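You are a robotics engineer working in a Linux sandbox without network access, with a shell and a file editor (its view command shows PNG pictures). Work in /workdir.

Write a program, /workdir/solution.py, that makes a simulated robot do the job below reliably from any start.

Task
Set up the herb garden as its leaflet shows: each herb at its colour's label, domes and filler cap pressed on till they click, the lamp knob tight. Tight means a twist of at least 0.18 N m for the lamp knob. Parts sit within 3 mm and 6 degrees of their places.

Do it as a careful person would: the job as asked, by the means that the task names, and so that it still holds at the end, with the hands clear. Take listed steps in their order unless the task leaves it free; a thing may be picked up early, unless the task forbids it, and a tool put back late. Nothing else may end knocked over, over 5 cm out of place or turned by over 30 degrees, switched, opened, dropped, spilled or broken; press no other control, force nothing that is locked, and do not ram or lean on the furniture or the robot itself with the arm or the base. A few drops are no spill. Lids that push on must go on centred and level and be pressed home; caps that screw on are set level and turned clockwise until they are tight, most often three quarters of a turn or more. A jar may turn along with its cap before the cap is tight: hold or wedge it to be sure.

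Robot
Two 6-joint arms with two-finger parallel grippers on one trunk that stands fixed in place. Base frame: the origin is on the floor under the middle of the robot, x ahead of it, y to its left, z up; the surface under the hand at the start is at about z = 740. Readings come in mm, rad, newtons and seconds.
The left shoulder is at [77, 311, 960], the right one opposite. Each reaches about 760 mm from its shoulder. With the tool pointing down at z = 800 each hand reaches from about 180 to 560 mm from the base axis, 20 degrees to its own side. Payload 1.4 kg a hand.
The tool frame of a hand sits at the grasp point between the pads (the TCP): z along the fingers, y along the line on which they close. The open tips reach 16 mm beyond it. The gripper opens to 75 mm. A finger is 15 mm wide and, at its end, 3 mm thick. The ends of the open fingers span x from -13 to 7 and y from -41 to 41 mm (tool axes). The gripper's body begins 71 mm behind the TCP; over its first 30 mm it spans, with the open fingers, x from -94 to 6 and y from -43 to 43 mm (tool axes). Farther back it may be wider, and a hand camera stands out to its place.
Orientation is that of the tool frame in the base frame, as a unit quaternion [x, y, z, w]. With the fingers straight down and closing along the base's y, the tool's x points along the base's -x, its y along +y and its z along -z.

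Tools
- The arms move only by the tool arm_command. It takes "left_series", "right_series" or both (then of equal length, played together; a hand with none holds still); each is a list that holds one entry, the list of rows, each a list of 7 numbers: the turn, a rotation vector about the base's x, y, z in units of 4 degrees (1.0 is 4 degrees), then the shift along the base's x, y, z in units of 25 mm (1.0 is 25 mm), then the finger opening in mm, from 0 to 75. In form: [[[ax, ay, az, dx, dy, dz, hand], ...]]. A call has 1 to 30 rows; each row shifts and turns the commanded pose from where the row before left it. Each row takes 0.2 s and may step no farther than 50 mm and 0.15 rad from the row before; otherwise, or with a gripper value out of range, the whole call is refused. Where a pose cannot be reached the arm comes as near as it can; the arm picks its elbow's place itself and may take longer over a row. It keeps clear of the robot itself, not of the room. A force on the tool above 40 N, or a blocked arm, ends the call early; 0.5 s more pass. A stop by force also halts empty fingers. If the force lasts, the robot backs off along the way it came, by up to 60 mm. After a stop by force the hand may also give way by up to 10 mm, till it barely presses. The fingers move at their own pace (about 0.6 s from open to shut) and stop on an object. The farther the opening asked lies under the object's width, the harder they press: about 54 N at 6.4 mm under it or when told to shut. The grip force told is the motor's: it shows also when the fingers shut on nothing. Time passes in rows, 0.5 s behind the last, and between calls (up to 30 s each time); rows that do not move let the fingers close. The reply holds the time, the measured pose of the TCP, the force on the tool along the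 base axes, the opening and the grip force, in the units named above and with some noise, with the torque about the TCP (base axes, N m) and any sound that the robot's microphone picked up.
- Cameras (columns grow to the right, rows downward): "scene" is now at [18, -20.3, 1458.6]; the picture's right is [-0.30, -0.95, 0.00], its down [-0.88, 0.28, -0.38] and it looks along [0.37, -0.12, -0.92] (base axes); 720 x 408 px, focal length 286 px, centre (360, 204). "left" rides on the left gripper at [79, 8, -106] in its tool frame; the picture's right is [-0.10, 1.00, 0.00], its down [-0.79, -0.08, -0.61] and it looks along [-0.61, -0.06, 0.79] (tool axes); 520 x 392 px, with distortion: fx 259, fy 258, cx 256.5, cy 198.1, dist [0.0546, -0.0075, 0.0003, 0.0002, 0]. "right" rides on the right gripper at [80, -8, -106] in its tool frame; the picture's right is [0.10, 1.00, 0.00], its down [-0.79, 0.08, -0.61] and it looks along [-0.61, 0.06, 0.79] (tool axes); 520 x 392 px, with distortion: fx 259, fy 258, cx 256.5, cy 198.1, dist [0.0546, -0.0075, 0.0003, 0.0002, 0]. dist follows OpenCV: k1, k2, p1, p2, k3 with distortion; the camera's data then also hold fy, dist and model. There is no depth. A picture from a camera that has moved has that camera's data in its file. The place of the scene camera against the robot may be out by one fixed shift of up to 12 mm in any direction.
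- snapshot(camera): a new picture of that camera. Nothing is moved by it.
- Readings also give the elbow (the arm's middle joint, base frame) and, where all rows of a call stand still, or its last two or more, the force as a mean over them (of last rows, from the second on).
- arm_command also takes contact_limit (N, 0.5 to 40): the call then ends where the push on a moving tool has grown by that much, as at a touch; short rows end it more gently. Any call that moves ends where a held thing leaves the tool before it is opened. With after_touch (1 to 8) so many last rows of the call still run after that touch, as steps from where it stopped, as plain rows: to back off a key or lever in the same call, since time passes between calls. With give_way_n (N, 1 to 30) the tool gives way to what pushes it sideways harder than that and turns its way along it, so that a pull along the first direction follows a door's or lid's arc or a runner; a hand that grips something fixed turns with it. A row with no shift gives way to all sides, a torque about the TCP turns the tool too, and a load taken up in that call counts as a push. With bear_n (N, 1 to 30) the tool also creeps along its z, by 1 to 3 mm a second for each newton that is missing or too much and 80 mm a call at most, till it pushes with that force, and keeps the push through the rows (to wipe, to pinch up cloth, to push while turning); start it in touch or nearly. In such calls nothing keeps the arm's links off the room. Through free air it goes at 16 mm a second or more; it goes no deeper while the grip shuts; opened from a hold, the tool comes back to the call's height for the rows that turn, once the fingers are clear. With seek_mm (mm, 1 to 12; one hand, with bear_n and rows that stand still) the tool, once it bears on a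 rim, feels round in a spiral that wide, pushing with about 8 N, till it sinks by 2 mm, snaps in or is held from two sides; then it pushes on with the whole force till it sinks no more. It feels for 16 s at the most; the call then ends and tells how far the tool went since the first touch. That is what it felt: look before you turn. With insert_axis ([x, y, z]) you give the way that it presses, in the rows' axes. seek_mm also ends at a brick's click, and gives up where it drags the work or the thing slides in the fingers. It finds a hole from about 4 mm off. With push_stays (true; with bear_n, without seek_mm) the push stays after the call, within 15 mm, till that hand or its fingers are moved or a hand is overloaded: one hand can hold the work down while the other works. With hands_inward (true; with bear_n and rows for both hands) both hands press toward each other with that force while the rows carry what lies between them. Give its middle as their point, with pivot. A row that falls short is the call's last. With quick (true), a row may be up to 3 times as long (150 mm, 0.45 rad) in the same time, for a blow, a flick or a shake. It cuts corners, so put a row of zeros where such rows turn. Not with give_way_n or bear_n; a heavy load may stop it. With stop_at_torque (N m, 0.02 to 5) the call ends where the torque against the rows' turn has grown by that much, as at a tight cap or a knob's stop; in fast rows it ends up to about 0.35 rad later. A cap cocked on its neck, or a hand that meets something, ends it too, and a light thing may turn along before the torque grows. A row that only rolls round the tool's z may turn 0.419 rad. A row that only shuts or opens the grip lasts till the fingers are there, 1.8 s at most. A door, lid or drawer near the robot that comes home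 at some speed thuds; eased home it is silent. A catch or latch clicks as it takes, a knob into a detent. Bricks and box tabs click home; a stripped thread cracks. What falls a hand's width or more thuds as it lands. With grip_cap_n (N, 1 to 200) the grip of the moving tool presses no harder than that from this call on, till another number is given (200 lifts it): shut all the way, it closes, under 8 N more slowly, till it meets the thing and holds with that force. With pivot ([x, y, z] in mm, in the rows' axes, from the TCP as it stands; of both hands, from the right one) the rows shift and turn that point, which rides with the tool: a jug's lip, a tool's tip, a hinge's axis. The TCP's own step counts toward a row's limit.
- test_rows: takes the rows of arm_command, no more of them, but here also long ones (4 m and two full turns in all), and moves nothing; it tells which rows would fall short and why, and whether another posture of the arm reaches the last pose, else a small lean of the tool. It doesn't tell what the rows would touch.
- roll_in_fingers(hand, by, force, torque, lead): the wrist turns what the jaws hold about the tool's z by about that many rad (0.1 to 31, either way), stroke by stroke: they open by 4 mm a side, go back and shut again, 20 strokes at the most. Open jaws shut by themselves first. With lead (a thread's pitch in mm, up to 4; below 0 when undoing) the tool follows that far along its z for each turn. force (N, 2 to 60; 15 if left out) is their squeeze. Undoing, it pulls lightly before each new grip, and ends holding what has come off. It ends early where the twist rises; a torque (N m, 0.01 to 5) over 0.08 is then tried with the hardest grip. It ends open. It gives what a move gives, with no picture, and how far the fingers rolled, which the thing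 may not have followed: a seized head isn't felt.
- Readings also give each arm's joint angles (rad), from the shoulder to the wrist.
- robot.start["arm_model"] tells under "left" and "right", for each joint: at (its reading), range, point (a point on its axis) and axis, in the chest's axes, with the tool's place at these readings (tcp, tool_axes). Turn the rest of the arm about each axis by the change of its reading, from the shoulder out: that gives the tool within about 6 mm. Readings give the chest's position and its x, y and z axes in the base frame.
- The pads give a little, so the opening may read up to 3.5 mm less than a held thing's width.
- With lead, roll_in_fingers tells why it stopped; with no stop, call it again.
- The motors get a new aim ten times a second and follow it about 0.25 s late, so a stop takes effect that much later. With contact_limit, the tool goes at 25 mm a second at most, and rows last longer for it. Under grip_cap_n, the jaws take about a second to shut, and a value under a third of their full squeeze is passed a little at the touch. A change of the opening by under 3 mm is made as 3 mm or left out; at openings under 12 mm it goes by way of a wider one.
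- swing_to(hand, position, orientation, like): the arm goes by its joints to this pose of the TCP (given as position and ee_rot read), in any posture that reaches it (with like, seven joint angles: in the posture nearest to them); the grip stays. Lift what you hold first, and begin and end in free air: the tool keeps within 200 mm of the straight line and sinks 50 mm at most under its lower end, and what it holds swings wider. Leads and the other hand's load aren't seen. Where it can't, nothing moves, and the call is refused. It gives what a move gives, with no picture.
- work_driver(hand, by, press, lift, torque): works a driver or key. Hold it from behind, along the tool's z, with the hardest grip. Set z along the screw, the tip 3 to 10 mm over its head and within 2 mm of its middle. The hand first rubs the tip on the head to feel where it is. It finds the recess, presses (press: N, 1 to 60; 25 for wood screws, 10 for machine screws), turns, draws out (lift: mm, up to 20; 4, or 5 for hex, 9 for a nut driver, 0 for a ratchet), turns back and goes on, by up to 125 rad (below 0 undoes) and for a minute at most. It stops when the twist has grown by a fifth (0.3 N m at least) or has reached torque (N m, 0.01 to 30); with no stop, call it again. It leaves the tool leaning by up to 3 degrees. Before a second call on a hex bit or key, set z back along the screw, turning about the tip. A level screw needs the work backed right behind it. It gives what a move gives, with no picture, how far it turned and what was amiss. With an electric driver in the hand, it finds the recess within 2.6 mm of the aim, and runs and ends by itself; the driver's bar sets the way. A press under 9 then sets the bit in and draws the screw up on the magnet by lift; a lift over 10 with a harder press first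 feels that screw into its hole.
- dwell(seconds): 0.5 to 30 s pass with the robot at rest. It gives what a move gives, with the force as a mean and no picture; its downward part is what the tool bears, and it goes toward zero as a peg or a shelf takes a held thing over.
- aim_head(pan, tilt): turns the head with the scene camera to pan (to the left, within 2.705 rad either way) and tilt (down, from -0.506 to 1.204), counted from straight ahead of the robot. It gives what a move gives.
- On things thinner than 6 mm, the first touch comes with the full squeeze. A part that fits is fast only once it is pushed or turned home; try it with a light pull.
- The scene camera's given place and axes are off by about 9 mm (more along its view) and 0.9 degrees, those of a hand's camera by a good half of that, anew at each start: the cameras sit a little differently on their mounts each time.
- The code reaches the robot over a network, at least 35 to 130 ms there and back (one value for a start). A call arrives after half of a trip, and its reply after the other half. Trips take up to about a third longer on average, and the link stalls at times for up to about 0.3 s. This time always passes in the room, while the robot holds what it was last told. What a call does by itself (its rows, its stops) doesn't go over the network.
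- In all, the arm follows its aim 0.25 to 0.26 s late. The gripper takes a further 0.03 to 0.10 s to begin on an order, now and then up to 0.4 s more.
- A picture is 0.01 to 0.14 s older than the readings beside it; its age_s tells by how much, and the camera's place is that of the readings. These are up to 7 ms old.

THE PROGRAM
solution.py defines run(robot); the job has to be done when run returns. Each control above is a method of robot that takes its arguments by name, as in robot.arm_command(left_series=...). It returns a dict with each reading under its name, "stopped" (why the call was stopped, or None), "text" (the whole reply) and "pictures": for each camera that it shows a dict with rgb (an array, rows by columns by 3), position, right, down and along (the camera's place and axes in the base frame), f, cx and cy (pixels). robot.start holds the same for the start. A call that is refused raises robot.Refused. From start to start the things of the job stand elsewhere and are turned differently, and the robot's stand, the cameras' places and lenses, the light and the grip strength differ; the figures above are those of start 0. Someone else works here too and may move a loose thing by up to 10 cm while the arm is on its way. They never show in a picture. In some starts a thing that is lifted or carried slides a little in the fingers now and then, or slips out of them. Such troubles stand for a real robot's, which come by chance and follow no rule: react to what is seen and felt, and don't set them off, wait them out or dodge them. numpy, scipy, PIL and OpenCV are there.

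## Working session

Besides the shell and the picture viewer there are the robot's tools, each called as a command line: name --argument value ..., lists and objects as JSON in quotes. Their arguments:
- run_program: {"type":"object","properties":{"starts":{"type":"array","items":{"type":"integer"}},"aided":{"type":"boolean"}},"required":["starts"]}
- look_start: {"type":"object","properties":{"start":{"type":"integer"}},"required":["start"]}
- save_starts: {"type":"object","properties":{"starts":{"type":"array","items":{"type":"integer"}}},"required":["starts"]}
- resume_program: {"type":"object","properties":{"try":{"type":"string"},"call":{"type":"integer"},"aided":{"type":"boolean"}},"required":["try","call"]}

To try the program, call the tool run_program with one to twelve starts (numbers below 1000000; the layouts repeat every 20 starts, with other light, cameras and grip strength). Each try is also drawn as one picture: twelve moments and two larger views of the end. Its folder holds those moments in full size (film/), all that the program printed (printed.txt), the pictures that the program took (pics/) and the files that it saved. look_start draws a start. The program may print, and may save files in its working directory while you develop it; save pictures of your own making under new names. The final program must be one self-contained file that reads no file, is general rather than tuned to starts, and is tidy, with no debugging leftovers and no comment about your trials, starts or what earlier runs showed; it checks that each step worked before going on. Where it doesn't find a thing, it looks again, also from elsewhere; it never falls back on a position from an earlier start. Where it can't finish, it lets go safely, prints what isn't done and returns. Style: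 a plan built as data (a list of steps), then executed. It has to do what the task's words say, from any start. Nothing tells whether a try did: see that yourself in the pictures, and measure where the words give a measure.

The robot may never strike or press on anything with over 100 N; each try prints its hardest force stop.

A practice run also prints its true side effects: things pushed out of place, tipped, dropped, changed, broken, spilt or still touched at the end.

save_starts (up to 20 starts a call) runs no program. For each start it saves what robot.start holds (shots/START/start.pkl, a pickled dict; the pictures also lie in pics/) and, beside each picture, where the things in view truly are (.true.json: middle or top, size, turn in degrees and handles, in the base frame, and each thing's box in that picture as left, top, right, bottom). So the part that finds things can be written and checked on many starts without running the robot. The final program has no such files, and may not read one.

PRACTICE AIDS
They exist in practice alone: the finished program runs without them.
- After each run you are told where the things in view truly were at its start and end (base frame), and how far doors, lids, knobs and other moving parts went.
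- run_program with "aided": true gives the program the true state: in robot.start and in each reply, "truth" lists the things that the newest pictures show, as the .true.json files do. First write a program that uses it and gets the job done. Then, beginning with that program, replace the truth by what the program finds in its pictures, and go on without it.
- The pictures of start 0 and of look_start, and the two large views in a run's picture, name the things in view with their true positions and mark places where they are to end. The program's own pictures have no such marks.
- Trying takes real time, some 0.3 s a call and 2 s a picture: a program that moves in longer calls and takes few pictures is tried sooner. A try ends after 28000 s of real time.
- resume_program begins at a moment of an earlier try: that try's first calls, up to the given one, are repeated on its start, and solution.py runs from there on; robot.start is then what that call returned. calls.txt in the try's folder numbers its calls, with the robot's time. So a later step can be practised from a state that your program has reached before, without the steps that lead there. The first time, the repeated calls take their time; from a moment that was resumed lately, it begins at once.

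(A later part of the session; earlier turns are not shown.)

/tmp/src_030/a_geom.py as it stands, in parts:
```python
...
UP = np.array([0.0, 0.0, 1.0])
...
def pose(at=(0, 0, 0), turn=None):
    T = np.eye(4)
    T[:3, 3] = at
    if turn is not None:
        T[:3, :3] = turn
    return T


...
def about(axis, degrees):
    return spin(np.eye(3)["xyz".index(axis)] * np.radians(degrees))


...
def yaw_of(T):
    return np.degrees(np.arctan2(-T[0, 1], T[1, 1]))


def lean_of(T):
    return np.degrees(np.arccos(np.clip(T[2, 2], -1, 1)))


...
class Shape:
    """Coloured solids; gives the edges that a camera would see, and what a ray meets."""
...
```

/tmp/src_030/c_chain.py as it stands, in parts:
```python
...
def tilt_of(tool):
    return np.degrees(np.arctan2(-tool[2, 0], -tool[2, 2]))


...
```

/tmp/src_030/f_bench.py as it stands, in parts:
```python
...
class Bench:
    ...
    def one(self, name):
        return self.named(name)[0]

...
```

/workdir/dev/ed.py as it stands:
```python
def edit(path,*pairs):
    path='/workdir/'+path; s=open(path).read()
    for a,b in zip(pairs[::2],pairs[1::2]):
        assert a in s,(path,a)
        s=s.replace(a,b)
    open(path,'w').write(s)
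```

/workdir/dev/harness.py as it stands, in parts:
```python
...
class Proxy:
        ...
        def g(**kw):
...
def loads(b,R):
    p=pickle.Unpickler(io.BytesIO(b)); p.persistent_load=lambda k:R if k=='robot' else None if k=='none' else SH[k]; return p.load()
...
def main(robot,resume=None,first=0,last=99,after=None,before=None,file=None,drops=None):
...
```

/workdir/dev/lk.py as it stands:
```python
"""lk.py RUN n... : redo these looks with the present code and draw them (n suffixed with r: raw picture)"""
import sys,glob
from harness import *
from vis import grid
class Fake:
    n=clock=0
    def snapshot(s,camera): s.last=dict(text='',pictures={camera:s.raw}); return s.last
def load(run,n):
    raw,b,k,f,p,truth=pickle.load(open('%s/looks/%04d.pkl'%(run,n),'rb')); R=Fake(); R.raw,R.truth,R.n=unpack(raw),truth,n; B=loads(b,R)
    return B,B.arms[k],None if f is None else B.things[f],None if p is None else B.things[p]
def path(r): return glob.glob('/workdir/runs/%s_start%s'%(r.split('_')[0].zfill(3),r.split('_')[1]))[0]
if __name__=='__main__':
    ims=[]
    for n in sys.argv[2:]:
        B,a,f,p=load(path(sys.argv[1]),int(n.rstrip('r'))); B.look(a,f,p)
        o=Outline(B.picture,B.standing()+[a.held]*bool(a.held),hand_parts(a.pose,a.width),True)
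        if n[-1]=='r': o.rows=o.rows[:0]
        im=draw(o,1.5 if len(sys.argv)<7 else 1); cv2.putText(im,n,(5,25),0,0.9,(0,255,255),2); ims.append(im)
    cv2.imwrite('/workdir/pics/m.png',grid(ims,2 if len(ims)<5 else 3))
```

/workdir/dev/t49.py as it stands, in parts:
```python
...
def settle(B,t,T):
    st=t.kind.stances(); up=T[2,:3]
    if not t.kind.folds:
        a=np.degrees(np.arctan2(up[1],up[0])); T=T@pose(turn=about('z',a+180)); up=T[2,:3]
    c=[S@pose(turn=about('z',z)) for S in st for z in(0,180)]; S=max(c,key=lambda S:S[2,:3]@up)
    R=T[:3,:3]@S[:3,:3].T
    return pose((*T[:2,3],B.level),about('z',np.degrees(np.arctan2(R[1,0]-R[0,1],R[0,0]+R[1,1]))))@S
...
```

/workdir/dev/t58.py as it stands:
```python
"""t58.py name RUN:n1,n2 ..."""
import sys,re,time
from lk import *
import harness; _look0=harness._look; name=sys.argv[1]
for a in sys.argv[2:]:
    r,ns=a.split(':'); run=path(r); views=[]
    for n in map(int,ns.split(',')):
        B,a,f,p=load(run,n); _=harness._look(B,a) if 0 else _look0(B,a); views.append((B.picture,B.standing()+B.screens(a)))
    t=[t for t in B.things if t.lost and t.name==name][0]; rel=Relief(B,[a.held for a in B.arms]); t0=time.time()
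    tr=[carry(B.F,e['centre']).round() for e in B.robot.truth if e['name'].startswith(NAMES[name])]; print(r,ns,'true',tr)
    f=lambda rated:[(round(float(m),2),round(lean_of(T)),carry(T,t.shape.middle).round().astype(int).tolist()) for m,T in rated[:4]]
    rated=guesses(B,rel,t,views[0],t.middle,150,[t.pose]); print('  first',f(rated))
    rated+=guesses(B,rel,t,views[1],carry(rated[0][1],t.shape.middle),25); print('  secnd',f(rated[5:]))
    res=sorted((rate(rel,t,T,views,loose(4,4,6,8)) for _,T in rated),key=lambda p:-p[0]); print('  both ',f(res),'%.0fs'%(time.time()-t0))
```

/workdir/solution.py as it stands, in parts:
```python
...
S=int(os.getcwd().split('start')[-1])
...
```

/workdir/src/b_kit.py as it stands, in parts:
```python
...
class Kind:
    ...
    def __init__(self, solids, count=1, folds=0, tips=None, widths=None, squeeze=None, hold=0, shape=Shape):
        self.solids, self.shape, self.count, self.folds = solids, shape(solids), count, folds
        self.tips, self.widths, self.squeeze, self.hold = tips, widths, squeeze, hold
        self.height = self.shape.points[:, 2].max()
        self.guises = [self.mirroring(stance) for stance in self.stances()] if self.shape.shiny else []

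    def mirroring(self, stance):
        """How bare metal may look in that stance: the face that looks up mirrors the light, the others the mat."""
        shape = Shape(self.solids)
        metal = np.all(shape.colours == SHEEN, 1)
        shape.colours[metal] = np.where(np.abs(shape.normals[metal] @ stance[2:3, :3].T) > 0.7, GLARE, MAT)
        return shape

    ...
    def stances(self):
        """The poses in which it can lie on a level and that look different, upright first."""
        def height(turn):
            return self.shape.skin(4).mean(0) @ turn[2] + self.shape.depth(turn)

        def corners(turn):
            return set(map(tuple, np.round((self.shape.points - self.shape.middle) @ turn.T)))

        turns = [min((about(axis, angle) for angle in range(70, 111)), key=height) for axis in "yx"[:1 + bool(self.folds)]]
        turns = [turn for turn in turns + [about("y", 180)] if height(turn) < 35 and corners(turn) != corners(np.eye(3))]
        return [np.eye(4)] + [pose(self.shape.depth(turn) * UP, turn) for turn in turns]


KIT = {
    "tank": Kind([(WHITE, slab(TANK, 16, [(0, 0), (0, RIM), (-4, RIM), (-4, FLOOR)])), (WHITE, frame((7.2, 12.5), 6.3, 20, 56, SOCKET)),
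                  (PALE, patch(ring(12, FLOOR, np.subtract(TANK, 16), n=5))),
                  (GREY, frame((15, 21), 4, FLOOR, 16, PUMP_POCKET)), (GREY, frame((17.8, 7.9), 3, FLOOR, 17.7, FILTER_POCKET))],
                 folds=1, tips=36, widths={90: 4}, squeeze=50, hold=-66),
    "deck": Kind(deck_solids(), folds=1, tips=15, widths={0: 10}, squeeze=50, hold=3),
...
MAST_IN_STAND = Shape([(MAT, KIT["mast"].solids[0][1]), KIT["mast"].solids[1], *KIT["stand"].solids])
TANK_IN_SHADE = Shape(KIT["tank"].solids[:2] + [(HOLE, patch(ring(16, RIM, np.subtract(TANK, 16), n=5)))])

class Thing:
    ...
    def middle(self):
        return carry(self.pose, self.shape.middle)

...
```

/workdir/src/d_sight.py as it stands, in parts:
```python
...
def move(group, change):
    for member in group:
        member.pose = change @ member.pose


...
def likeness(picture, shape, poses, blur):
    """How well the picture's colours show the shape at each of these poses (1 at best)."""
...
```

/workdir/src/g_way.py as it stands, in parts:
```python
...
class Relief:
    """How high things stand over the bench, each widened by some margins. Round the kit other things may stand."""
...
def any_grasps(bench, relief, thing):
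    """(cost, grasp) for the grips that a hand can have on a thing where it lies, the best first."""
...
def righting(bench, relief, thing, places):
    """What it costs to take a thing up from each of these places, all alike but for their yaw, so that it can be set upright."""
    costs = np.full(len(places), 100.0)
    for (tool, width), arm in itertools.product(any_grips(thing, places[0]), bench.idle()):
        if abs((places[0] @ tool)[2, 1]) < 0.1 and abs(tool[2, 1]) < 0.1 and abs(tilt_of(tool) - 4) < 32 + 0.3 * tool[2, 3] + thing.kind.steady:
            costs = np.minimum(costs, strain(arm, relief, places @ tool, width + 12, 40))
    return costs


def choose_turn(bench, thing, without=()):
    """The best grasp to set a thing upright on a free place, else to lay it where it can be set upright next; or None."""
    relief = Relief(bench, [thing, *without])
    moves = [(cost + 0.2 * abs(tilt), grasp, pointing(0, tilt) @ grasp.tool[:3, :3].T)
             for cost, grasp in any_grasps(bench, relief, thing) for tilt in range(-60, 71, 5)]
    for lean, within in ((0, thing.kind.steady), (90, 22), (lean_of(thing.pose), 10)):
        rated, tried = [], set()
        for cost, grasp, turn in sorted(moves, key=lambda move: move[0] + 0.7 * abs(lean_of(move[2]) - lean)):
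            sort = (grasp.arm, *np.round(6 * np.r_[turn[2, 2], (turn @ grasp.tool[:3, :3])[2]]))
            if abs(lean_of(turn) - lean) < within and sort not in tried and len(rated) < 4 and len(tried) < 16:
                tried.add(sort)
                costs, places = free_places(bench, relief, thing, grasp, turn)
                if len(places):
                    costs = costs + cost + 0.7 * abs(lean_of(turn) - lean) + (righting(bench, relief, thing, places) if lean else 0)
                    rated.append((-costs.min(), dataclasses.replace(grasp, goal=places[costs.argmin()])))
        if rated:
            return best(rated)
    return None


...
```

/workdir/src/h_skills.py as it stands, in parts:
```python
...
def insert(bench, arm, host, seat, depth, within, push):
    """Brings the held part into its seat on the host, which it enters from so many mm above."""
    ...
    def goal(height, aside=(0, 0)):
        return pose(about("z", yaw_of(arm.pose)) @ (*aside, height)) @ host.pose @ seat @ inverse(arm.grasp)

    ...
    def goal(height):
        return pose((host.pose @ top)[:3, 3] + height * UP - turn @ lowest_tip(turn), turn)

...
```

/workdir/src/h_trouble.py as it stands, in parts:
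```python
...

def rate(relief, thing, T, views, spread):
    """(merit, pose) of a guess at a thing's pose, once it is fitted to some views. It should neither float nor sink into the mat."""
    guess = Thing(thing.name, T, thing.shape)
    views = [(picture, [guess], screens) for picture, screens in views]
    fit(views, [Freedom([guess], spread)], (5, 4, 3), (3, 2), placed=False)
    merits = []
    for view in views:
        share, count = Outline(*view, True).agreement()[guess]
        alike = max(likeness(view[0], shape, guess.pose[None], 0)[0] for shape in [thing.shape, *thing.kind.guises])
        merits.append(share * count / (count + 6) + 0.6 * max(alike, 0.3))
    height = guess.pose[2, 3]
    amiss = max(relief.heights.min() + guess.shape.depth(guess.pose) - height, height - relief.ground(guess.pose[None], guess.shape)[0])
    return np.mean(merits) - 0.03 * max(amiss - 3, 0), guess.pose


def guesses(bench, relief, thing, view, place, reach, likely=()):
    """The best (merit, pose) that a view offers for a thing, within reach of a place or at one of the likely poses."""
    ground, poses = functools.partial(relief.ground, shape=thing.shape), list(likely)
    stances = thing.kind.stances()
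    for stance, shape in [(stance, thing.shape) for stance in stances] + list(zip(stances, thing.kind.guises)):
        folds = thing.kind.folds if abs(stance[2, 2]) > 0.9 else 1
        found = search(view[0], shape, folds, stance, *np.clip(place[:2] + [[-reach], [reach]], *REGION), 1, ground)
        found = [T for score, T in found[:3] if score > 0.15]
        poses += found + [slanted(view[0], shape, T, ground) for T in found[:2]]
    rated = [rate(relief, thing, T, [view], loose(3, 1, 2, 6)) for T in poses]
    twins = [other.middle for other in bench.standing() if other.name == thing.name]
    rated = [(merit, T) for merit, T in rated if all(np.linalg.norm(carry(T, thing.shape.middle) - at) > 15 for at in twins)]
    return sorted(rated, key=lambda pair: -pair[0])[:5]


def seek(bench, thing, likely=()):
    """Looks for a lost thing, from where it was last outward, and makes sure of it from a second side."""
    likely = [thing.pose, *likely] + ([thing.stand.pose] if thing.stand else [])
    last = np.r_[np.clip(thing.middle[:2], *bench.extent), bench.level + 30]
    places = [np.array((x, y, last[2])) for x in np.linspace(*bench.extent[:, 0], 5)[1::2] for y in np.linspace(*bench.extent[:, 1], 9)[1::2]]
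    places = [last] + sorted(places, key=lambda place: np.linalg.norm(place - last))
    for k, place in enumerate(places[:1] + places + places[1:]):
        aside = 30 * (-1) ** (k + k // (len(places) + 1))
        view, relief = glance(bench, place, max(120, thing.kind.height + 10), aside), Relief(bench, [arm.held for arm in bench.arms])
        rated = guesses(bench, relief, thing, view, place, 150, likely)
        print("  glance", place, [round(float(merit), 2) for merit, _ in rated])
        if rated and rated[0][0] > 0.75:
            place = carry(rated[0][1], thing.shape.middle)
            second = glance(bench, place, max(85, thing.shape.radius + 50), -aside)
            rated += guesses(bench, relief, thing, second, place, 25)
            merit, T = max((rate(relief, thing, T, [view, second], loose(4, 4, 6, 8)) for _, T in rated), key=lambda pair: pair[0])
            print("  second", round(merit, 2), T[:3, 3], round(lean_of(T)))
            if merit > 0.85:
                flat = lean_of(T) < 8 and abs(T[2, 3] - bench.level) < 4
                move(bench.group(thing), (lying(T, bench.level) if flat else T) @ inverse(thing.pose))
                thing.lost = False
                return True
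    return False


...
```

```bash
cd /workdir/dev; cat > t60.py <<'E'
from lk import *
b=pickle.load(open(path('28_20')+'/state20.pkl','rb'))[0]
rng=np.random.default_rng(0)
for at,yaw in (((594,26),0),((561,80),40),((550,-47),90),((542,-11),-139),((580,0),180)):
    B=loads(b,Fake()); t=B.one('mast'); S=t.kind.stances()[1]
    R=about('z',yaw-np.degrees(np.arctan2(S[1,2],S[0,2])))@S[:3,:3]; t.pose=pose(np.r_[at,B.level+6.9]-R@t.shape.middle,R)
    rel=Relief(B,[t]); gs=any_grasps(B,rel,t); g=g_way.choose_turn(B,t)
    print(at,yaw,len(gs),sorted({(g.arm.side[0],round(yaw_of(t.pose@g.tool)),round(tilt_of(t.pose@g.tool)),round(g.tool[2,3])) for _,g in gs})[:8],g and (round(lean_of(g.goal)),g.goal[:3,3]))
E
OMP_NUM_THREADS=1 python t60.py; sed -n '/^def any_grips/,/^def free_places/p' ../src/g_way.py
```

```text
(594, 26) 0 0 [] None
(561, 80) 40 2 [('l', -140, -15, 106)] (90, array([539.5, 227. , 754. ]))
(550, -47) 90 60 [('r', -90, -40, 54), ('r', -90, -40, 102), ('r', -90, -35, 6), ('r', -90, -35, 54), ('r', -90, -35, 103), ('r', -90, -30, 7), ('r', -90, -30, 55), ('r', -90, -30, 104)] (90, array([ 498.3, -173.2,  754. ]))
(542, -11) -139 0 [] None
(580, 0) 180 0 [] None
def any_grips(thing, T):
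    """(tool, width) in a thing's frame for the ways to take it where it lies anyhow at T: across it, or by its ends."""
    kind, skin, grips = thing.kind, thing.shape.skin(4), []
    turns = (0, 180) if kind.folds else np.degrees(np.arctan2(T[2, 1], T[2, 0])) + np.arange(0, 360, 20)
    cuts = [(yaw, min(kind.tips + 7, kind.height - 4), width) for yaw, width in kind.widths.items()]
    cuts += [(yaw, height, np.ptp(skin[np.abs(skin[:, 2] - height) < 7] @ about("z", yaw)[:, 1]))
             for yaw in kind.widths for height in np.linspace(10, kind.tips + 7, 3)[:2] if kind.tips > 30]
    lines = [(about("z", yaw + turn)[:, 1], height, width) for yaw, height, width in cuts for turn in turns]
    lines += [(sign * UP, kind.height / 2, kind.height) for sign in (1, -1) if kind.height < 60]
    floor = T[2, 3] - thing.shape.depth(T) + 2.5
    for line, height, width in lines:
        x, y, z = T[:3, :3] @ line
        for tilt in range(-45, 51, 5) if abs(z) < 0.75 else ():
            turn = about("z", np.degrees(np.arctan2(-x, y))) @ about("x", np.degrees(np.arcsin(z))) @ pointing(0, tilt)
            tool = pose(carry(T, (kind.hold, 0, height)) - turn @ PAD, turn)
            lowest = carry(tool, lowest_tip(tool))[2] - abs(z) * (width / 2 + 8)
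            grips.append((inverse(T) @ raised(tool, max(floor - lowest, 0)), width))
    return grips


def any_grasps(bench, relief, thing):
    """(cost, grasp) for the grips that a hand can have on a thing where it lies, the best first."""
    found = []
    for arm, play in itertools.product(bench.idle(), (14, 7)):
        for width, grips in itertools.groupby(any_grips(thing, thing.pose), lambda grip: grip[1]):
            tools = np.array([tool for tool, _ in grips])
            costs = strain(arm, relief, thing.pose @ tools, width + play, 40) + 10 * (1 + (thing.pose @ tools)[:, 2, 2])
            costs += 200 / play - 0.3 * tools[:, 2, 3]
            found += [(cost, Grasp(arm, tool, width, play=play)) for cost, tool in zip(costs, tools) if cost < np.inf]
    return sorted(found, key=lambda pair: pair[0])


def free_places(bench, relief, thing, grasp, turn):
```

```bash
cd /workdir/dev; cat > t61.py <<'E'
from lk import *
b=pickle.load(open(path('28_20')+'/state4.pkl','rb'))[0]
B=loads(b,Fake()); t=B.one('filter'); S=t.kind.stances()[1]; print(t.kind.steady,len(t.kind.stances()),[a.held and a.held.name for a in B.arms])
for a in B.arms:
    if a.held: a.held.pose=B.one('tank').pose@BEHIND; a.held=None
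for at in ((450,200),(400,190),(520,190),(500,-160)):
  for yaw in (0,45,90,135,180,-90):
    R=about('z',yaw-np.degrees(np.arctan2(S[1,2],S[0,2])))@S[:3,:3]; t.pose=pose(np.r_[at,B.level+7]-R@t.shape.middle,R)
    if at[1]>0: B.things=[x for x in B.things if x.name not in('basket',)]
    rel=Relief(B,[t]); gs=any_grasps(B,rel,t); g=g_way.choose_turn(B,t)
    tl=sorted({round(tilt_of(g.tool)) for _,g in gs if abs(g.tool[2,1])<.1},key=abs)[:3]
    print(at,yaw,len(gs),tl,righting(B,rel,t,t.pose[None]).round(),g and (round(lean_of(g.goal)),g.arm.side[0],round(tilt_of(g.goal@g.tool)),round(yaw_of(g.goal@g.tool)),g.goal[:2,3].round()),flush=True)
E
OMP_NUM_THREADS=1 timeout 560 python t61.py
```

```text
15.030459642187093 2 [None, None]
(450, 200) 0 62 [80, 85, 90] [100.] (95, 'l', 0, -113, array([372., 241.]))
(450, 200) 45 42 [65, 70, 75] [100.] (15, 'l', 50, -7, array([358., 220.]))
(450, 200) 90 64 [65, -70, 70] [100.] (15, 'l', 50, -9, array([434., 194.]))
(450, 200) 135 42 [-55, -60, -65] [100.] (15, 'l', -45, -142, array([349., 256.]))
(450, 200) 180 64 [-45, -50, -55] [6.] (5, 'l', -40, -151, array([342., 208.]))
(450, 200) -90 62 [-65, -70, -75] [100.] (90, 'l', 0, -34, array([378., 255.]))
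(400, 190) 0 66 [70, 75, 80] [100.] (85, 'l', 0, 0, array([331., 217.]))
(400, 190) 45 56 [70, 75, 80] [100.] (90, 'l', 0, 18, array([334., 202.]))
(400, 190) 90 66 [60, -65, 65] [100.] (15, 'l', 50, -11, array([422., 187.]))
(400, 190) 135 62 [-50, -55, -60] [27.] (10, 'l', -45, -129, array([351., 235.]))
(400, 190) 180 70 [-45, -50, -55] [6.] (5, 'l', -40, -133, array([345., 252.]))
(400, 190) -90 64 [-70, -75, -80] [100.] (90, 'l', 0, -50, array([441., 255.]))
(520, 190) 0 56 [95, 100, 105] [100.] (90, 'l', 15, -127, array([411., 221.]))
(520, 190) 45 28 [90, 95, 100] [100.] (90, 'l', 0, -12, array([362., 188.]))
(520, 190) 90 56 [60, -65, 65] [100.] (10, 'l', 50, -10, array([392., 183.]))
(520, 190) 135 32 [-50, -55, -60] [27.] (10, 'l', -45, -134, array([370., 253.]))
(520, 190) 180 58 [-45, -50, -55] [6.] (0, 'l', -45, -133, array([358., 264.]))
(520, 190) -90 53 [-60, -65, -70] [100.] (15, 'l', -45, -131, array([356., 256.]))
(500, -160) 0 41 [95, 100, 105] [100.] (90, 'r', 5, -78, array([ 504., -155.]))
(500, -160) 45 47 [90, 95, 100] [100.] (90, 'r', 5, 125, array([ 536., -161.]))
(500, -160) 90 36 [-75, -80, -85] [100.] (90, 'r', 5, 131, array([ 528., -153.]))
(500, -160) 135 44 [-55, -60, -65] [100.] (15, 'r', -40, -103, array([ 604., -201.]))
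(500, -160) 180 38 [-70, -75, -80] [100.] (85, 'r', 0, 40, array([ 504., -156.]))
(500, -160) -90 44 [-50, -55, -60] [18.] (15, 'r', -35, -113, array([ 620., -213.]))
```

```bash
cd /workdir; python - <<'E'
import sys; sys.path.insert(0,'dev')
from ed import edit
edit('src/b_kit.py',
'''        self.guises = [''','''        quarters = [pose(self.shape.middle, about("y", angle)) @ pose(-self.shape.middle) for angle in range(0, 360, 90)]
        self.flips = [flip for flip in quarters if self.same_after(flip[:3, :3])]
        self.guises = [''',
'''    def mirroring(''','''    def same_after(self, turn):
        """Whether it looks the same when turned so about its middle."""
        corners = self.shape.points - self.shape.middle
        return set(map(tuple, np.round(corners @ turn.T))) == set(map(tuple, np.round(corners)))

    def righted(self, T):
        """Of the poses that look like T, the one that leans least."""
        return min((T @ flip for flip in self.flips), key=lean_of)

    def mirroring(''',
'''        def corners(turn):
            return set(map(tuple, np.round((self.shape.points - self.shape.middle) @ turn.T)))

''','',
'corners(turn) != corners(np.eye(3))]','not self.same_after(turn)]')
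edit('src/g_way.py',
'''        if abs((places[0] @ tool)[2, 1]) < 0.1 and abs(tool[2, 1]) < 0.1 and abs(tilt_of(tool) - 4) < 32 + 0.3 * tool[2, 3] + thing.kind.steady:
''','''        ends = [flip @ tool for flip in thing.kind.flips if abs((places[0] @ tool)[2, 1]) < 0.1]
        if any(abs(end[2, 1]) < 0.1 and abs(tilt_of(end) - 4) < 32 + 0.3 * end[2, 3] + thing.kind.steady for end in ends):
''',
'''    for lean, within in ((0, thing.kind.steady), (90, 22), (lean_of(thing.pose), 10)):
        rated, tried = [], set()
        for cost, grasp, turn in sorted(moves, key=lambda move: move[0] + 0.7 * abs(lean_of(move[2]) - lean)):
''','''    leans = np.array([lean_of(thing.kind.righted(pose(turn=turn))) for _, _, turn in moves])
    for lean, within in ((0, thing.kind.steady), (90, 22), (lean_of(thing.pose), 10)):
        rated, tried = [], set()
        near = [(cost + 0.7 * miss, grasp, turn) for (cost, grasp, turn), miss in zip(moves, np.abs(leans - lean)) if miss < within]
        for cost, grasp, turn in sorted(near, key=lambda move: move[0]):
''',
'if abs(lean_of(turn) - lean) < within and sort not in tried','if sort not in tried',
'costs = costs + cost + 0.7 * abs(lean_of(turn) - lean) + (','costs = costs + cost + (',
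'np.r_[turn[2, 2], (turn','np.r_[turn[2, 2], grasp.tool[2, 3] / 200, (turn')
edit('src/h_trouble.py',
'''                flat = lean_of(T) < 8''','''                T = thing.kind.righted(T)
                flat = lean_of(T) < 8''')
edit('dev/t49.py',"    st=t.kind.stances(); up=T[2,:3]","    T=t.kind.righted(T); st=t.kind.stances(); up=T[2,:3]")
E
cd dev; python -c "
from lk import *
print({n:(len(k.flips),len(k.stances())) for n,k in KIT.items()})"; export OMP_NUM_THREADS=1 OPENBLAS_NUM_THREADS=1; (timeout 500 python t49.py 8 1 filter pump > /tmp/a.txt 2>&1 &  timeout 500 python t49.py 4 2 cap knob dome > /tmp/b.txt 2>&1; wait); cat /tmp/a.txt /tmp/b.txt
```

```text
{'tank': (1, 1), 'deck': (1, 2), 'lamp': (1, 2), 'mast': (1, 3), 'pump': (1, 4), 'filter': (4, 2), 'basket': (1, 3), 'basil': (1, 3), 'dill': (1, 3), 'thyme': (1, 3), 'chive': (1, 3), 'cap': (1, 3), 'knob': (1, 3), 'dome': (1, 3), 'holder': (2, 2), 'stand': (2, 3), 'mat': (1, 2)}
filter 0 - X(420,33) - - .u - - - 1s
filter 90 X(482,65) nsu su ssu u ssu ssu su 16s
pump 0 n - - n.u - - - n.u 3s
pump 90 su su su su u su su su 8s
pump 90 su su .ssu n.s.u su .su su su 10s
pump 180 ndssu dsu .ssu dssu dssu dssu dssu n.ddddds 20s
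cap 0 - - - - 1s
cap 90 su u su X(438,71) 14s
cap 180 ssu su ssu ssu 26s
knob 0 - - - - 1s
knob 90 u u su u 16s
knob 180 su su X(521,-6) su 24s
dome 0 - - - - 1s
dome 92 u u u u 7s
dome 180 su su su su 19s
```

```bash
cd /workdir; cat > solution.py <<'E'
import sys,os; sys.path[:0]=['/workdir/src','/workdir/dev']
import harness
S=int(os.getcwd().split('start')[-1].split('_')[0])
D={15:(19,4),16:(19,8),19:(19,12),23:(12,12),20:(7,10),18:(3,13)}
def run(robot):
    k,row=D[S]
    harness.main(robot,resume='033_start%d'%S,first=k,last=k,drops={k:row})
E
grep "== STEP 12 " runs/033_start23/log.txt; grep "== STEP 7 " runs/033_start20/log.txt; grep "== STEP 3 " runs/033_start18/log.txt
```

```text
== STEP 12 call 366 herb at its label
== STEP 7 call 173 basket into the deck
== STEP 3 call 64 filter into the tank
```

resume_program --try "033_start16" --call 590 --aided true

```text
start 16: the program ran to its end; ended at 1119 s after 63 calls; force stops 0; side effects: hg mast on the floor; picture: runs/034_start16/film.png
truly, at the start (base frame, mm): water pump middle [510.0, 265.0, 771.0], turned -90.0 degrees; pump filter middle [510.0, 191.0, 766.0], turned -90.0 degrees; grow deck middle [393.0, -40.0, 763.0], turned -90.0 degrees; grow basket middle [434.0, 265.0, 773.0], turned -90.0 degrees; basil plug middle [357.0, 118.0, 777.0], turned -90.0 degrees; grow basket middle [434.0, 191.0, 773.0], turned -90.0 degrees; dill plug middle [417.0, 118.0, 777.0], turned -90.0 degrees; grow basket middle [362.0, 265.0, 773.0], turned -90.0 degrees; thyme plug middle [477.0, 118.0, 777.0], turned -90.0 degrees; grow basket middle [362.0, 191.0, 773.0], turned -90.0 degrees; chive plug middle [537.0, 118.0, 777.0], turned -90.0 degrees; lamp mast middle [617.0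, 125.0, 833.0], turned -90.0 degrees; grow lamp middle [570.0, -280.0, 762.0], turned -90.0 degrees; filler cap middle [582.0, 265.0, 759.0], turned -90.0 degrees; grow dome middle [360.0, -215.0, 767.0], turned -90.0 degrees; grow dome middle [360.0, -297.0, 767.0], turned -90.0 degrees
truly, at the end (base frame, mm): grow deck middle [395.0, -34.0, 814.0], turned -90.0 degrees; grow basket middle [369.0, 19.0, 798.0], turned -106.0 degrees; basil plug middle [431.0, 18.0, 806.0], turned -137.0 degrees; grow basket middle [430.0, -86.0, 798.0], turned -122.0 degrees; dill plug middle [430.0, -86.0, 806.0], turned -108.0 degrees; grow basket middle [369.0, -85.0, 798.0], turned -142.0 degrees; thyme plug middle [370.0, 19.0, 806.0], turned -91.0 degrees; grow basket middle [431.0, 18.0, 798.0], turned -90.0 degrees; chive plug middle [369.0, -85.0, 806.0], turned -42.0 degrees; lamp mast middle [245.0, 82.0, 43.0], turned 103.0 degrees; grow lamp middle [570.0, -280.0, 762.0], turned -90.0 degrees; filler cap middle [351.0, -33.0, 814.0], turned -119.0 degrees; grow dome middle [431.0, 18.0, 833.0], turned -91.0 degrees; grow dome middle [369.0, -85.0, 833.0], turned -74.0 degrees; grow dome middle [430.0, -86.0, 833.0], turned -75.0 degrees; grow dome middle [369.0, 19.0, 833.0], turned -60.0 degrees
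mast into its socket: the fingers missed the mast
mast into its socket: no hand can take the mast where it lies
mast into its socket: no hand can take the mast where it lies
mast into its socket: no hand can take the mast where it lies
mast into its socket: no hand can take the mast where it lies
GAVE UP at 19 mast into its socket
calls 653 clock 1119 real 264
```

```bash
cd /workdir; sed -E 's/ fix\[[^]]*\]//' runs/034_start16/log.txt | sed -n '6,50p' | cut -c1-165
```

```text
P mast into its socket: (forced) the mast has slipped
607 976s glance l tcp[477 43 958] y-3 t15 w74.8 0.91
P  glance [524 14.9 779] [1.29, 1.28, 1.28, 1.28, 1.22]
610 994s glance r tcp[503 -65 896] y-1 t16 w74.8 0.92
P  second 1.26 [541.2 -96.4 759.7] 90
SOUGHT mast True at [544.7 -12.5 759.8] lean 90 true [541.8 -44.6 761]
TURN mast l lean 90>0 tilt 45>-45 yaw -92>58 w14 to [362.1 173.7 749]
614 1015s take l tcp[548 21 792] y-92 t44 w27.8 0.61 | mast 0.60/132 d[-1.9 -0.2 -1] E:mas[2.5 31.8 -1.1]
616 1018s take l tcp[547 20 766] y-93 t44 w27.8 0.58 | mast 0.65/134 d[1.2 -0.2 0.2] E:mas[3.3 31.6 -0.6]
618 1020s take l tcp[548 19 766] y-93 t45 w27.8 0.57 | mast 0.55/148 d[0.1 0.3 -0] E:mas[3.5 31.8 -0.4]
620 1024s take l tcp[547 18 766] y-93 t45 w13.5 0.57 | mast 0.57/136 d[-1.1 -1.3 -0.6] E:mas[2.3 30.5 0.2]
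624 1042s put_down l tcp[379 174 896] y60 t-44 w13.5 0.89 | mast 0.31/143 rel[-10.5 199.4 31.3] E:mas[-4.2 -0.2 30.8]
626 1045s put_down l tcp[377 170 896] y61 t-47 w13.5 0.88 | mast 0.26/146 rel[-15.9 190.3 31.2] E:mas[-5.2 -3 30.7]
628 1049s put_down l tcp[377 169 896] y61 t-48 w13.5 0.89 | mast 0.24/142 rel[-16.2 189.4 31.4] E:mas[-6 -3.5 30.9]
  SOUND 630 heard: thud, thud
  SOUND 631 heard: thud
632 1056s put_down l tcp[362 177 890] y58 t-46 w24.6 0.83 | mast 0.39/61 d[-1.3 0.7 0.4] E:mas[129.1 70.3 789]
634 1064s take l tcp[330 178 879] y-30 t27 w39.4 0.80 | mast 0.44/122 d[0.3 -0.6 0.2] E:mas[129.4 69.7 789]
639 1070s take l tcp[375 155 868] y-29 t28 w39.4 0.80 | mast 0.39/153 d[-0.1 -0.6 -0.1] E:mas[129.3 69.1 789]
641 1073s take l tcp[370 154 864] y-29 t27 w39.4 0.80 | mast 0.42/130 d[0.2 0.4 -0] E:mas[129.5 69.5 789]
P mast into its socket: the fingers missed the mast
646 1082s glance l tcp[377 151 956] y5 t-0 w74.8 0.87
P  glance [376.7 151.9 779] [0.81, 0.78, 0.76, 0.73, 0.73]
648 1094s glance l tcp[470 284 984] y-32 t4 w74.8 0.86
P  second 0.83 [510.8 304.8 852.3] 82
650 1099s glance l tcp[377 149 959] y-55 t0 w74.8 0.85
P  glance [376.7 151.9 779] [0.79, 0.77, 0.65, 0.62, 0.6]
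652 1109s glance l tcp[340 60 984] y-11 t-0 w74.8 0.86
P  second 0.85 [327.6 49.7 803.5] 90
SOUGHT mast True at [326.9 -34.3 803.2] lean 90 true [247.2 82.4 43]
P mast into its socket: no hand can take the mast where it lies
P mast into its socket: no hand can take the mast where it lies
P mast into its socket: no hand can take the mast where it lies
P mast into its socket: no hand can take the mast where it lies
P GAVE UP at 19 mast into its socket
```

```bash
cd /workdir; python - <<'E'
import sys; sys.path.insert(0,'dev')
from ed import edit
edit('src/b_kit.py','''TANK_IN_SHADE =''','''TENON, END_FOR_END = Shape(KIT["mast"].solids[1:2]), pose(135.5 * UP, about("y", 180))
TANK_IN_SHADE =''')
edit('src/h_trouble.py',
'''        merits.append(share''','''        if thing.name == "mast":
            alike = (max(alike, 0.3) + likeness(view[0], TENON, guess.pose[None], 0)[0]) / 2
        merits.append(share''','0.6 * max(alike, 0.3))\n    height','0.6 * max(alike, 0.3 * (thing.name != "mast")))\n    height',
'''    rated = [rate(relief, thing, T, [view]''','''    poses += [T @ END_FOR_END for T in poses if thing.name == "mast" and lean_of(T) > 45]
    rated = [rate(relief, thing, T, [view]''')
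E
cd dev; export OMP_NUM_THREADS=1 OPENBLAS_NUM_THREADS=1; (timeout 550 python t58.py mast 34_16:607,610 33_19:648,651 33_16:607,610 33_16:677,683 > /tmp/a.txt 2>&1 &  timeout 550 python t58.py mast 33_15:641,643 33_23:611,614 34_16:646,648 34_16:650,652 > /tmp/b.txt 2>&1; wait); cat /tmp/a.txt /tmp/b.txt | cut -c1-130
```

```text
34_16 607,610 true [array([542., -45., 761.])]
  first [(1.2, 90, [543, -45, 760]), (1.19, 90, [544, -45, 759]), (1.19, 90, [543, -45, 760]), (1.19, 90, [544, -45, 760])]
  secnd [(1.15, 88, [545, -45, 758]), (1.13, 88, [541, -45, 764]), (1.12, 92, [543, -13, 763]), (1.06, 90, [546, 13, 760])]
  both  [(1.18, 90, [543, -45, 760]), (1.18, 90, [543, -45, 760]), (1.18, 90, [543, -45, 760]), (1.18, 90, [543, -45, 760])] 15s
33_19 648,651 true [array([515.,  12., 833.])]
  first [(0.97, 2, [515, 14, 833]), (0.9, 2, [516, 14, 833]), (0.82, 83, [620, 55, 767]), (0.82, 91, [593, 134, 766])]
  secnd [(0.98, 4, [521, 9, 833]), (0.98, 1, [516, 11, 833]), (0.96, 1, [518, 10, 833]), (0.92, 1, [516, 10, 833])]
  both  [(0.96, 1, [516, 11, 834]), (0.95, 1, [516, 11, 833]), (0.93, 1, [516, 11, 833]), (0.91, 2, [518, 10, 834])] 12s
33_16 607,610 true [array([553., -35., 761.])]
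  first [(1.19, 91, [553, -35, 760]), (1.19, 91, [553, -35, 760]), (1.19, 91, [553, -35, 760]), (1.19, 91, [553, -35, 760])]
  secnd [(1.09, 91, [558, -35, 759]), (1.04, 90, [558, -2, 759]), (1.01, 90, [553, -15, 760]), (1.01, 90, [553, 17, 759])]
  both  [(1.16, 90, [553, -35, 760]), (1.15, 90, [553, -35, 760]), (1.15, 90, [553, -35, 760]), (1.15, 90, [553, -35, 760])] 10s
33_16 677,683 true [array([ 443., -415.,  753.])]
  first [(0.95, 90, [546, -314, 772]), (0.91, 90, [541, -320, 778]), (0.82, 89, [522, -306, 764]), (0.8, 90, [542, -282, 778])]
  secnd [(0.87, 96, [513, -306, 775]), (0.87, 70, [549, -316, 802]), (0.85, 90, [546, -258, 769]), (0.82, 90, [564, -259, 786])]
  both  [(0.93, 96, [514, -306, 774]), (0.83, 89, [565, -257, 786]), (0.77, 90, [565, -291, 786]), (0.77, 94, [524, -305, 762])] 1
33_15 641,643 true [array([527.,  45., 754.])]
  first [(1.06, 90, [528, 32, 754]), (1.03, 90, [528, 46, 754]), (1.03, 93, [525, 46, 763]), (1.03, 90, [528, 45, 754])]
  secnd [(1.22, 89, [527, 45, 755]), (1.16, 89, [526, 46, 756]), (1.12, 90, [552, 67, 754]), (1.05, 89, [528, 44, 754])]
  both  [(1.14, 90, [528, 45, 753]), (1.14, 90, [528, 45, 753]), (1.13, 90, [528, 44, 758]), (1.13, 90, [528, 45, 753])] 13s
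33_23 611,614 true [array([493.,  14., 800.])]
  first [(0.85, 89, [518, 57, 756]), (0.84, 101, [521, 50, 769]), (0.79, 100, [521, 53, 766]), (0.77, 100, [520, 51, 768])]
  secnd [(1.02, 58, [491, 3, 795]), (1.01, 57, [495, 37, 811]), (0.88, 89, [476, 8, 819]), (0.87, 112, [531, 80, 781])]
  both  [(0.66, 87, [481, 0, 807]), (0.61, 91, [476, 12, 820]), (0.6, 103, [521, 51, 768]), (0.6, 58, [495, 35, 810])] 13s
34_16 646,648 true [array([247.,  82.,  43.])]
  first [(0.76, 115, [485, 337, 848]), (0.71, 90, [467, 317, 866]), (0.71, 65, [472, 364, 862]), (0.69, 90, [468, 349, 866])]
  secnd [(0.88, 89, [505, 371, 870]), (0.86, 91, [506, 403, 870]), (0.82, 87, [498, 370, 869]), (0.82, 87, [498, 370, 869])]
  both  [(0.78, 91, [498, 371, 867]), (0.77, 91, [499, 371, 867]), (0.72, 86, [505, 370, 870]), (0.69, 89, [469, 317, 864])] 10s
34_16 650,652 true [array([247.,  82.,  43.])]
  first [(0.77, 2, [339, 61, 886]), (0.76, 2, [343, 58, 854]), (0.58, 90, [470, -46, 805]), (0.56, 89, [466, -77, 805])]
  secnd [(0.92, 100, [325, 16, 807]), (0.91, 103, [325, -3, 809]), (0.88, 80, [324, -16, 813]), (0.87, 77, [324, -34, 816])]
  both  [(0.73, 5, [343, 54, 855]), (0.7, 102, [326, 21, 805]), (0.67, 91, [470, -46, 804]), (0.66, 88, [465, -77, 804])] 11s
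```

```bash
cd /workdir; python - <<'E'
import sys; sys.path.insert(0,'dev')
from ed import edit
edit('src/h_trouble.py',
'''        alike = max(likeness(view[0], shape, guess.pose[None], 0)[0] for shape in [thing.shape, *thing.kind.guises])
        if thing.name == "mast":
            alike = (max(alike, 0.3) + likeness(view[0], TENON, guess.pose[None], 0)[0]) / 2
''','','0.6 * max(alike, 0.3 * (thing.name != "mast")))','0.6 * resemblance(view[0], guess))',
'def rate(','''def resemblance(picture, thing):
    """How well the picture's colours show a thing. Of the mast, whose metal may look any way, the black end counts for half."""
    alike = max(0.3, *(likeness(picture, shape, thing.pose[None], 0)[0] for shape in [thing.shape, *thing.kind.guises]))
    return (alike + likeness(picture, TENON, thing.pose[None], 0)[0]) / 2 if thing.name == "mast" else alike


def rate(''')
E
```

```text
(no output)
```

resume_program --try "033_start16" --call 590 --aided true

```text
start 16: the program ran to its end; ended at 1089 s after 72 calls; force stops 0; side effects: none; picture: runs/035_start16/film.png
truly, at the start (base frame, mm): water pump middle [510.0, 265.0, 771.0], turned -90.0 degrees; pump filter middle [510.0, 191.0, 766.0], turned -90.0 degrees; grow deck middle [393.0, -40.0, 763.0], turned -90.0 degrees; grow basket middle [434.0, 265.0, 773.0], turned -90.0 degrees; basil plug middle [357.0, 118.0, 777.0], turned -90.0 degrees; grow basket middle [434.0, 191.0, 773.0], turned -90.0 degrees; dill plug middle [417.0, 118.0, 777.0], turned -90.0 degrees; grow basket middle [362.0, 265.0, 773.0], turned -90.0 degrees; thyme plug middle [477.0, 118.0, 777.0], turned -90.0 degrees; grow basket middle [362.0, 191.0, 773.0], turned -90.0 degrees; chive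 plug middle [537.0, 118.0, 777.0], turned -90.0 degrees; lamp mast middle [617.0, 125.0, 833.0], turned -90.0 degrees; grow lamp middle [570.0, -280.0, 762.0], turned -90.0 degrees; filler cap middle [582.0, 265.0, 759.0], turned -90.0 degrees; grow dome middle [360.0, -215.0, 767.0], turned -90.0 degrees; grow dome middle [360.0, -297.0, 767.0], turned -90.0 degrees
truly, at the end (base frame, mm): grow deck middle [395.0, -34.0, 814.0], turned -90.0 degrees; grow basket middle [370.0, 19.0, 798.0], turned -106.0 degrees; basil plug middle [431.0, 18.0, 806.0], turned -137.0 degrees; grow basket middle [430.0, -86.0, 798.0], turned -122.0 degrees; dill plug middle [430.0, -86.0, 806.0], turned -108.0 degrees; grow basket middle [369.0, -85.0, 798.0], turned -142.0 degrees; thyme plug middle [370.0, 19.0, 806.0], turned -91.0 degrees; grow basket middle [431.0, 18.0, 798.0], turned -90.0 degrees; chive plug middle [369.0, -85.0, 806.0], turned -42.0 degrees; lamp mast middle [479.0, -35.0, 845.0], turned 89.0 degrees; grow lamp middle [570.0, -280.0, 762.0], turned -90.0 degrees; filler cap middle [351.0, -33.0, 814.0], turned -119.0 degrees; grow dome middle [431.0, 18.0, 833.0], turned -91.0 degrees; grow dome middle [369.0, -85.0, 833.0], turned -74.0 degrees; grow dome middle [430.0, -86.0, 833.0], turned -75.0 degrees; grow dome middle [370.0, 19.0, 833.0], turned -60.0 degrees
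calls 662 clock 1089 real 216
```

```bash
cd /workdir; sed -E 's/ fix\[[^]]*\]//' runs/035_start16/log.txt | sed -n '6,36p' | cut -c1-150
```

```text
P mast into its socket: (forced) the mast has slipped
607 976s glance l tcp[477 43 958] y-3 t15 w74.8 0.91
P  glance [524.2 14.6 779] [1.18, 1.17, 1.15, 1.15, 1.15]
610 996s glance r tcp[512 -60 895] y-0 t17 w74.8 0.92
P  second 1.17 [553.2 45.5 760] 90
SOUGHT mast True at [555.1 -38.4 760.1] lean 90 true [553.8 -37.6 761]
TURN mast r lean 90>0 tilt -35>55 yaw -89>8 w14 to [475.4 -174.7 749]
612 1012s take r tcp[557 -68 796] y-88 t-35 w26.7 0.95 | mast 0.94/212 d[-0.4 -0.2 0] E:mas[0.9 -1 -0.9]
614 1014s take r tcp[557 -66 771] y-89 t-35 w26.7 0.90 | mast 0.93/200 d[-0.9 0.5 0.1] E:mas[0.3 -0.5 -0.9]
616 1015s take r tcp[556 -65 770] y-89 t-35 w26.7 0.90 | mast 0.94/199 d[0.2 -0.2 -0.1] E:mas[0.3 -0.7 -0.9]
618 1017s take r tcp[556 -65 770] y-89 t-35 w13.5 0.92 | mast 0.99/155 d[0.9 0 -0.3] E:mas[1.3 -0.7 -1.9]
622 1031s put_down r tcp[462 -177 880] y8 t54 w13.5 0.90 | mast 0.80/153 rel[74.6 -141 20.4] E:mas[3.4 -0.2 -0.6]
624 1034s put_down r tcp[462 -177 860] y8 t53 w13.5 0.89 | mast 0.79/152 rel[73.7 -141.1 0.3] E:mas[3.1 -0.2 0.3]
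626 1035s put_down r tcp[462 -177 862] y9 t54 w13.5 0.90 | mast 0.81/152 rel[75.3 -140.6 2.5] E:mas[3.8 -0.1 -0.5]
630 1040s put_down r tcp[466 -177 888] y8 t55 w24.6 0.89 | mast 0.85/189 d[-0.9 0 0.7] E:mas[2.2 -0.1 -0]
632 1044s take r tcp[421 -183 891] y8 t20 w29.4 0.91 | mast 0.75/195 d[-0.8 -0.1 0.6] E:mas[1.4 -0.3 -0]
635 1048s take r tcp[467 -176 866] y9 t21 w29.4 0.91 | mast 0.72/219 d[-0.4 -0.2 -0.2] E:mas[0.9 -0.5 -0]
637 1050s take r tcp[467 -176 866] y9 t21 w13.5 0.93 | mast 0.76/183 d[-0.1 0.3 1.2] E:mas[0.8 -0.1 0]
641 1060s insert r tcp[482 -39 946] y88 t22 w13.5 0.82 | tank 0.68/368 d[0.3 -0.3 -0.2] | mast 0.70/183 rel[90.7 2 79.5] E:mas[0.9 -0.2 0.4]
644 1063s insert r tcp[482 -40 927] y88 t21 w13.5 0.83 | tank 0.70/466 d[-0.5 0.1 0] | mast 0.66/189 rel[86.9 -0.2 60.8] E:mas[-0.3 0 0.8]
647 1065s insert r tcp[481 -40 925] y89 t20 w13.5 0.83 | tank 0.69/447 d[-0.3 0.2 -0.1] | mast 0.66/192 rel[85.1 -1 58.6] E:mas[-0.8 0.6 0.6]
650 1068s insert r tcp[480 -39 925] y88 t21 w13.5 0.84 | tank 0.71/444 d[-0.1 0.3 -0] | mast 0.66/191 rel[84.1 -0.3 59.2] E:mas[-0.5 0.3 0.2]
652 1070s insert r tcp[481 -39 918] y88 t21 w13.5 0.81 | tank 0.67/464 d[-0.1 0.4 -0] | mast 0.65/184 rel[85 0.4 52.2] E:mas[-0.9 1.1 0.2]
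654 1074s insert r tcp[479 -39 898] y88 t21 w13.5 0.84 | tank 0.71/522 d[-0.1 0.1 -0] | mast 0.69/168 rel[86.1 1.2 32.2] E:mas[-0.7 1.2 0.2]
656 1076s insert r tcp[481 -39 879] y88 t21 w13.5 0.83 | tank 0.68/509 d[-0.2 -0.3 0] | mast 0.78/148 rel[85.9 0.7 12.5] E:mas[-0.9 0.2 0.5]
660 1081s fit_in r tcp[482 -38 905] y88 t21 w24.6 0.84 | tank 0.71/472 d[0.1 -0.1 -0] | mast 0.80/193 rel[85.8 -2.6 11.5] E:mas[-0.3 0.7 -0.6]
P  placed mast 0.8 193 [0.7 -2.6 -0.5 -2 -0.6 0.1]
== STEP 20 call 660 lamp onto the mast
```

```bash
cd /workdir; grep -B9 -A3 "right hand does not get to the tank" runs/033_start14/log.txt | sed -E 's/ fix\[([^ ]+ [^ ]+ [^ ]+)[^]]*\]/ f[\1]/' | cut -c1-175;  grep -B9 -A12 "lamp is not where" runs/033_start14/log.txt | sed -E 's/ fix\[([^ ]+ [^ ]+ [^ ]+)[^]]*\]/ f[\1]/' | cut -c1-175
```

```text
626 982s take r tcp[499 -171 810] y-5 t-6 f[-0.1 -0.4 0.7] w27.7 0.66 | lamp 0.56/409 d[-0.1 -0.1 -0.1]
629 986s take r tcp[499 -172 810] y-5 t-6 f[-0.7 -0.3 0.3] w27.7 0.71 | lamp 0.55/408 d[0.1 -0.2 -0]
631 988s take r tcp[500 -169 811] y-5 t-5 f[-0.1 -1 0.9] w11.7 0.75 | lamp 0.59/285 d[1.7 0.6 -0.7]
634 997s insert r tcp[404 -28 990] y2 t9 f[-0.2 -0.1 -0.3] w11.4 0.82 | tank 0.76/129 d[0.4 0.9 -0.1] | lamp 0.25/257 SLID[4.5 0.8 -11.6 -2 5.9 -0.6] rel[-12.2 4.4 213]
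637 1000s insert r tcp[402 -27 948] y1 t14 f[-1.2 1.5 0.7] w11.4 0.87 | tank 0.72/107 d[0.9 -0.3 -0.5] | lamp 0.87/263 rel[-12.8 5.2 169.1]
640 1003s insert r tcp[402 -26 948] y1 t14 f[0 0.2 0.4] w11.4 0.89 | tank 0.79/106 d[0.1 0.1 -0.1] | lamp 0.83/266 rel[-12.8 5.4 169.2]
643 1006s insert r tcp[402 -26 948] y1 t14 f[-0.2 0.5 0.5] w11.4 0.89 | tank 0.80/106 d[0 0 -0.1] | lamp 0.78/267 rel[-12.8 5.6 169.1]
646 1009s insert r tcp[402 -26 947] y1 t15 f[0.1 0.5 0.7] w11.4 0.88 | tank 0.77/105 d[0.4 0.1 -0.2] | lamp 0.72/264 rel[-12.9 5.5 168.5]
649 1012s insert r tcp[402 -26 947] y0 t15 f[-0.7 0.4 -0.1] w11.4 0.89 | tank 0.79/104 d[0.4 0 -0.2] | lamp 0.59/263 rel[-12.9 5.7 168.3]
P lamp onto the mast: the right hand does not get to the tank
652 1020s put_down r tcp[505 -225 812] y3 t2 f[0.6 0 -0.3] w11.4 0.88 | lamp 0.61/340 rel[86.5 -185.5 38.3]
654 1022s put_down r tcp[505 -224 800] y4 t2 f[0.2 -0.7 0.2] w11.4 0.82 | lamp 0.63/340 rel[87.1 -184.7 26]
656 1024s put_down r tcp[507 -224 799] y4 t2 f[0.1 -0.7 -0.1] w11.4 0.76 | lamp 0.60/339 rel[88.9 -184.5 25.4]
P  stroke 11 0 108 -42 [-3.6 -4 -0.4] [6 -5 2] 24.6 knob [85.1 0.1 20.4] lamp [0 -3.1 0.4]
803 1342s screw r tcp[480 -27 942] y-42 t28 f[0.2 -0.2 -0.4] w41.6 0.82 | lamp 0.78/449 d[-0.4 0.8 -0.3] | knob 0.79/88 rel[82.9 1.3 168.5]
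807 1351s screw r tcp[486 -39 940] y108 t31 f[-0.9 -0.2 -1.1] w41.6 0.73 | lamp 0.72/356 d[0.4 -0.6 0.3]
P  stroke 12 0 108 -42 [-4.7 -3.8 -0.1] [-3 -2 5] 24.2 knob [85.1 0.2 19.2] lamp [-0.3 -3.4 0.4]
813 1369s screw r tcp[486 -38 936] y108 t31 f[-1.2 -0.1 -1.4] w42.0 0.72 | lamp 0.71/361 d[-0.1 0 -0.1]
P  stroke 13 0 108 -42 [-4.6 -4.4 0.4] [14 -14 4] 24.6 knob [85.1 0.2 19.2] lamp [-0.2 -3 0.3]
821 1389s screw r tcp[489 -37 946] y108 t32 f[-1.1 -0.3 -1.4] w41.8 0.73 | lamp 0.75/348 d[-0.5 1.1 -0.9]
824 1392s screw r tcp[507 -27 943] y108 t33 f[-0.3 -0.1 -0.5] w42.0 0.43 | lamp 0.16/308 d[1.2 0.1 0.2]
826 1397s screw r tcp[507 -28 942] y108 t33 f[0.3 -0.7 -0.2] w42.0 0.47 | lamp 0.18/316 d[1.4 -1 -0.4]
P knob tight: the lamp is not where it was
829 1403s screw r tcp[496 -37 969] y96 t32 f[-1.1 -0.8 -2.2] w41.8 0.79 | lamp 0.80/347 d[-0.5 -1.8 1.9]
832 1406s screw r tcp[485 -41 938] y96 t31 f[0.5 1.3 2.3] w41.8 0.65 | lamp 0.68/359 d[-1.5 1.9 -1]
835 1410s screw r tcp[486 -39 941] y96 t31 f[-0.2 0.8 1] w41.8 0.67 | lamp 0.75/355 d[0.1 0.3 -0]
  STOP 837 stopped in row 21 (right hand): the held thing left the tool; the commanded pose is now the measured one
P  stroke 0 1 96 -29 [-0.4 0.3 1] [-1 -1 0] 0.4 knob [85.1 0.2 19.2] lamp [-0.3 -2.1 -0.1]
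839 1421s screw r tcp[474 -28 949] y-28 t28 f[-1.5 1 0.4] w41.6 0.87 | lamp 0.82/430 d[1.1 -1.6 0.3] | knob 0.79/84 rel[85.3 -0.1 166]
843 1430s screw r tcp[485 -37 934] y96 t30 f[-1.1 1.4 -0.2] w41.6 0.67 | lamp 0.71/353 d[-1.1 1.8 -0.5]
845 1433s screw r tcp[486 -37 935] y96 t30 f[-0.2 0.7 0.2] w41.6 0.68 | lamp 0.71/357 d[0 0.5 -0.3]
  STOP 847 stopped in row 4 (right hand): the torque grew by the amount asked; the commanded pose is now the measured one
P  stroke 1 2 96 79 [-4 -1.9 -0.6] [4 -14 1] 24.6 knob [85.2 0.3 18] lamp [-0.4 -1.2 -0.6]
849 1439s screw r tcp[486 -37 937] y78 t30 f[0 1.1 0.4] w41.6 0.77 | lamp 0.78/396 d[0.5 -1.7 0.9] | knob 0.66/92 rel[84.3 0.3 166.7]
== STEP 23 call 850 garden back to the tank's place
```

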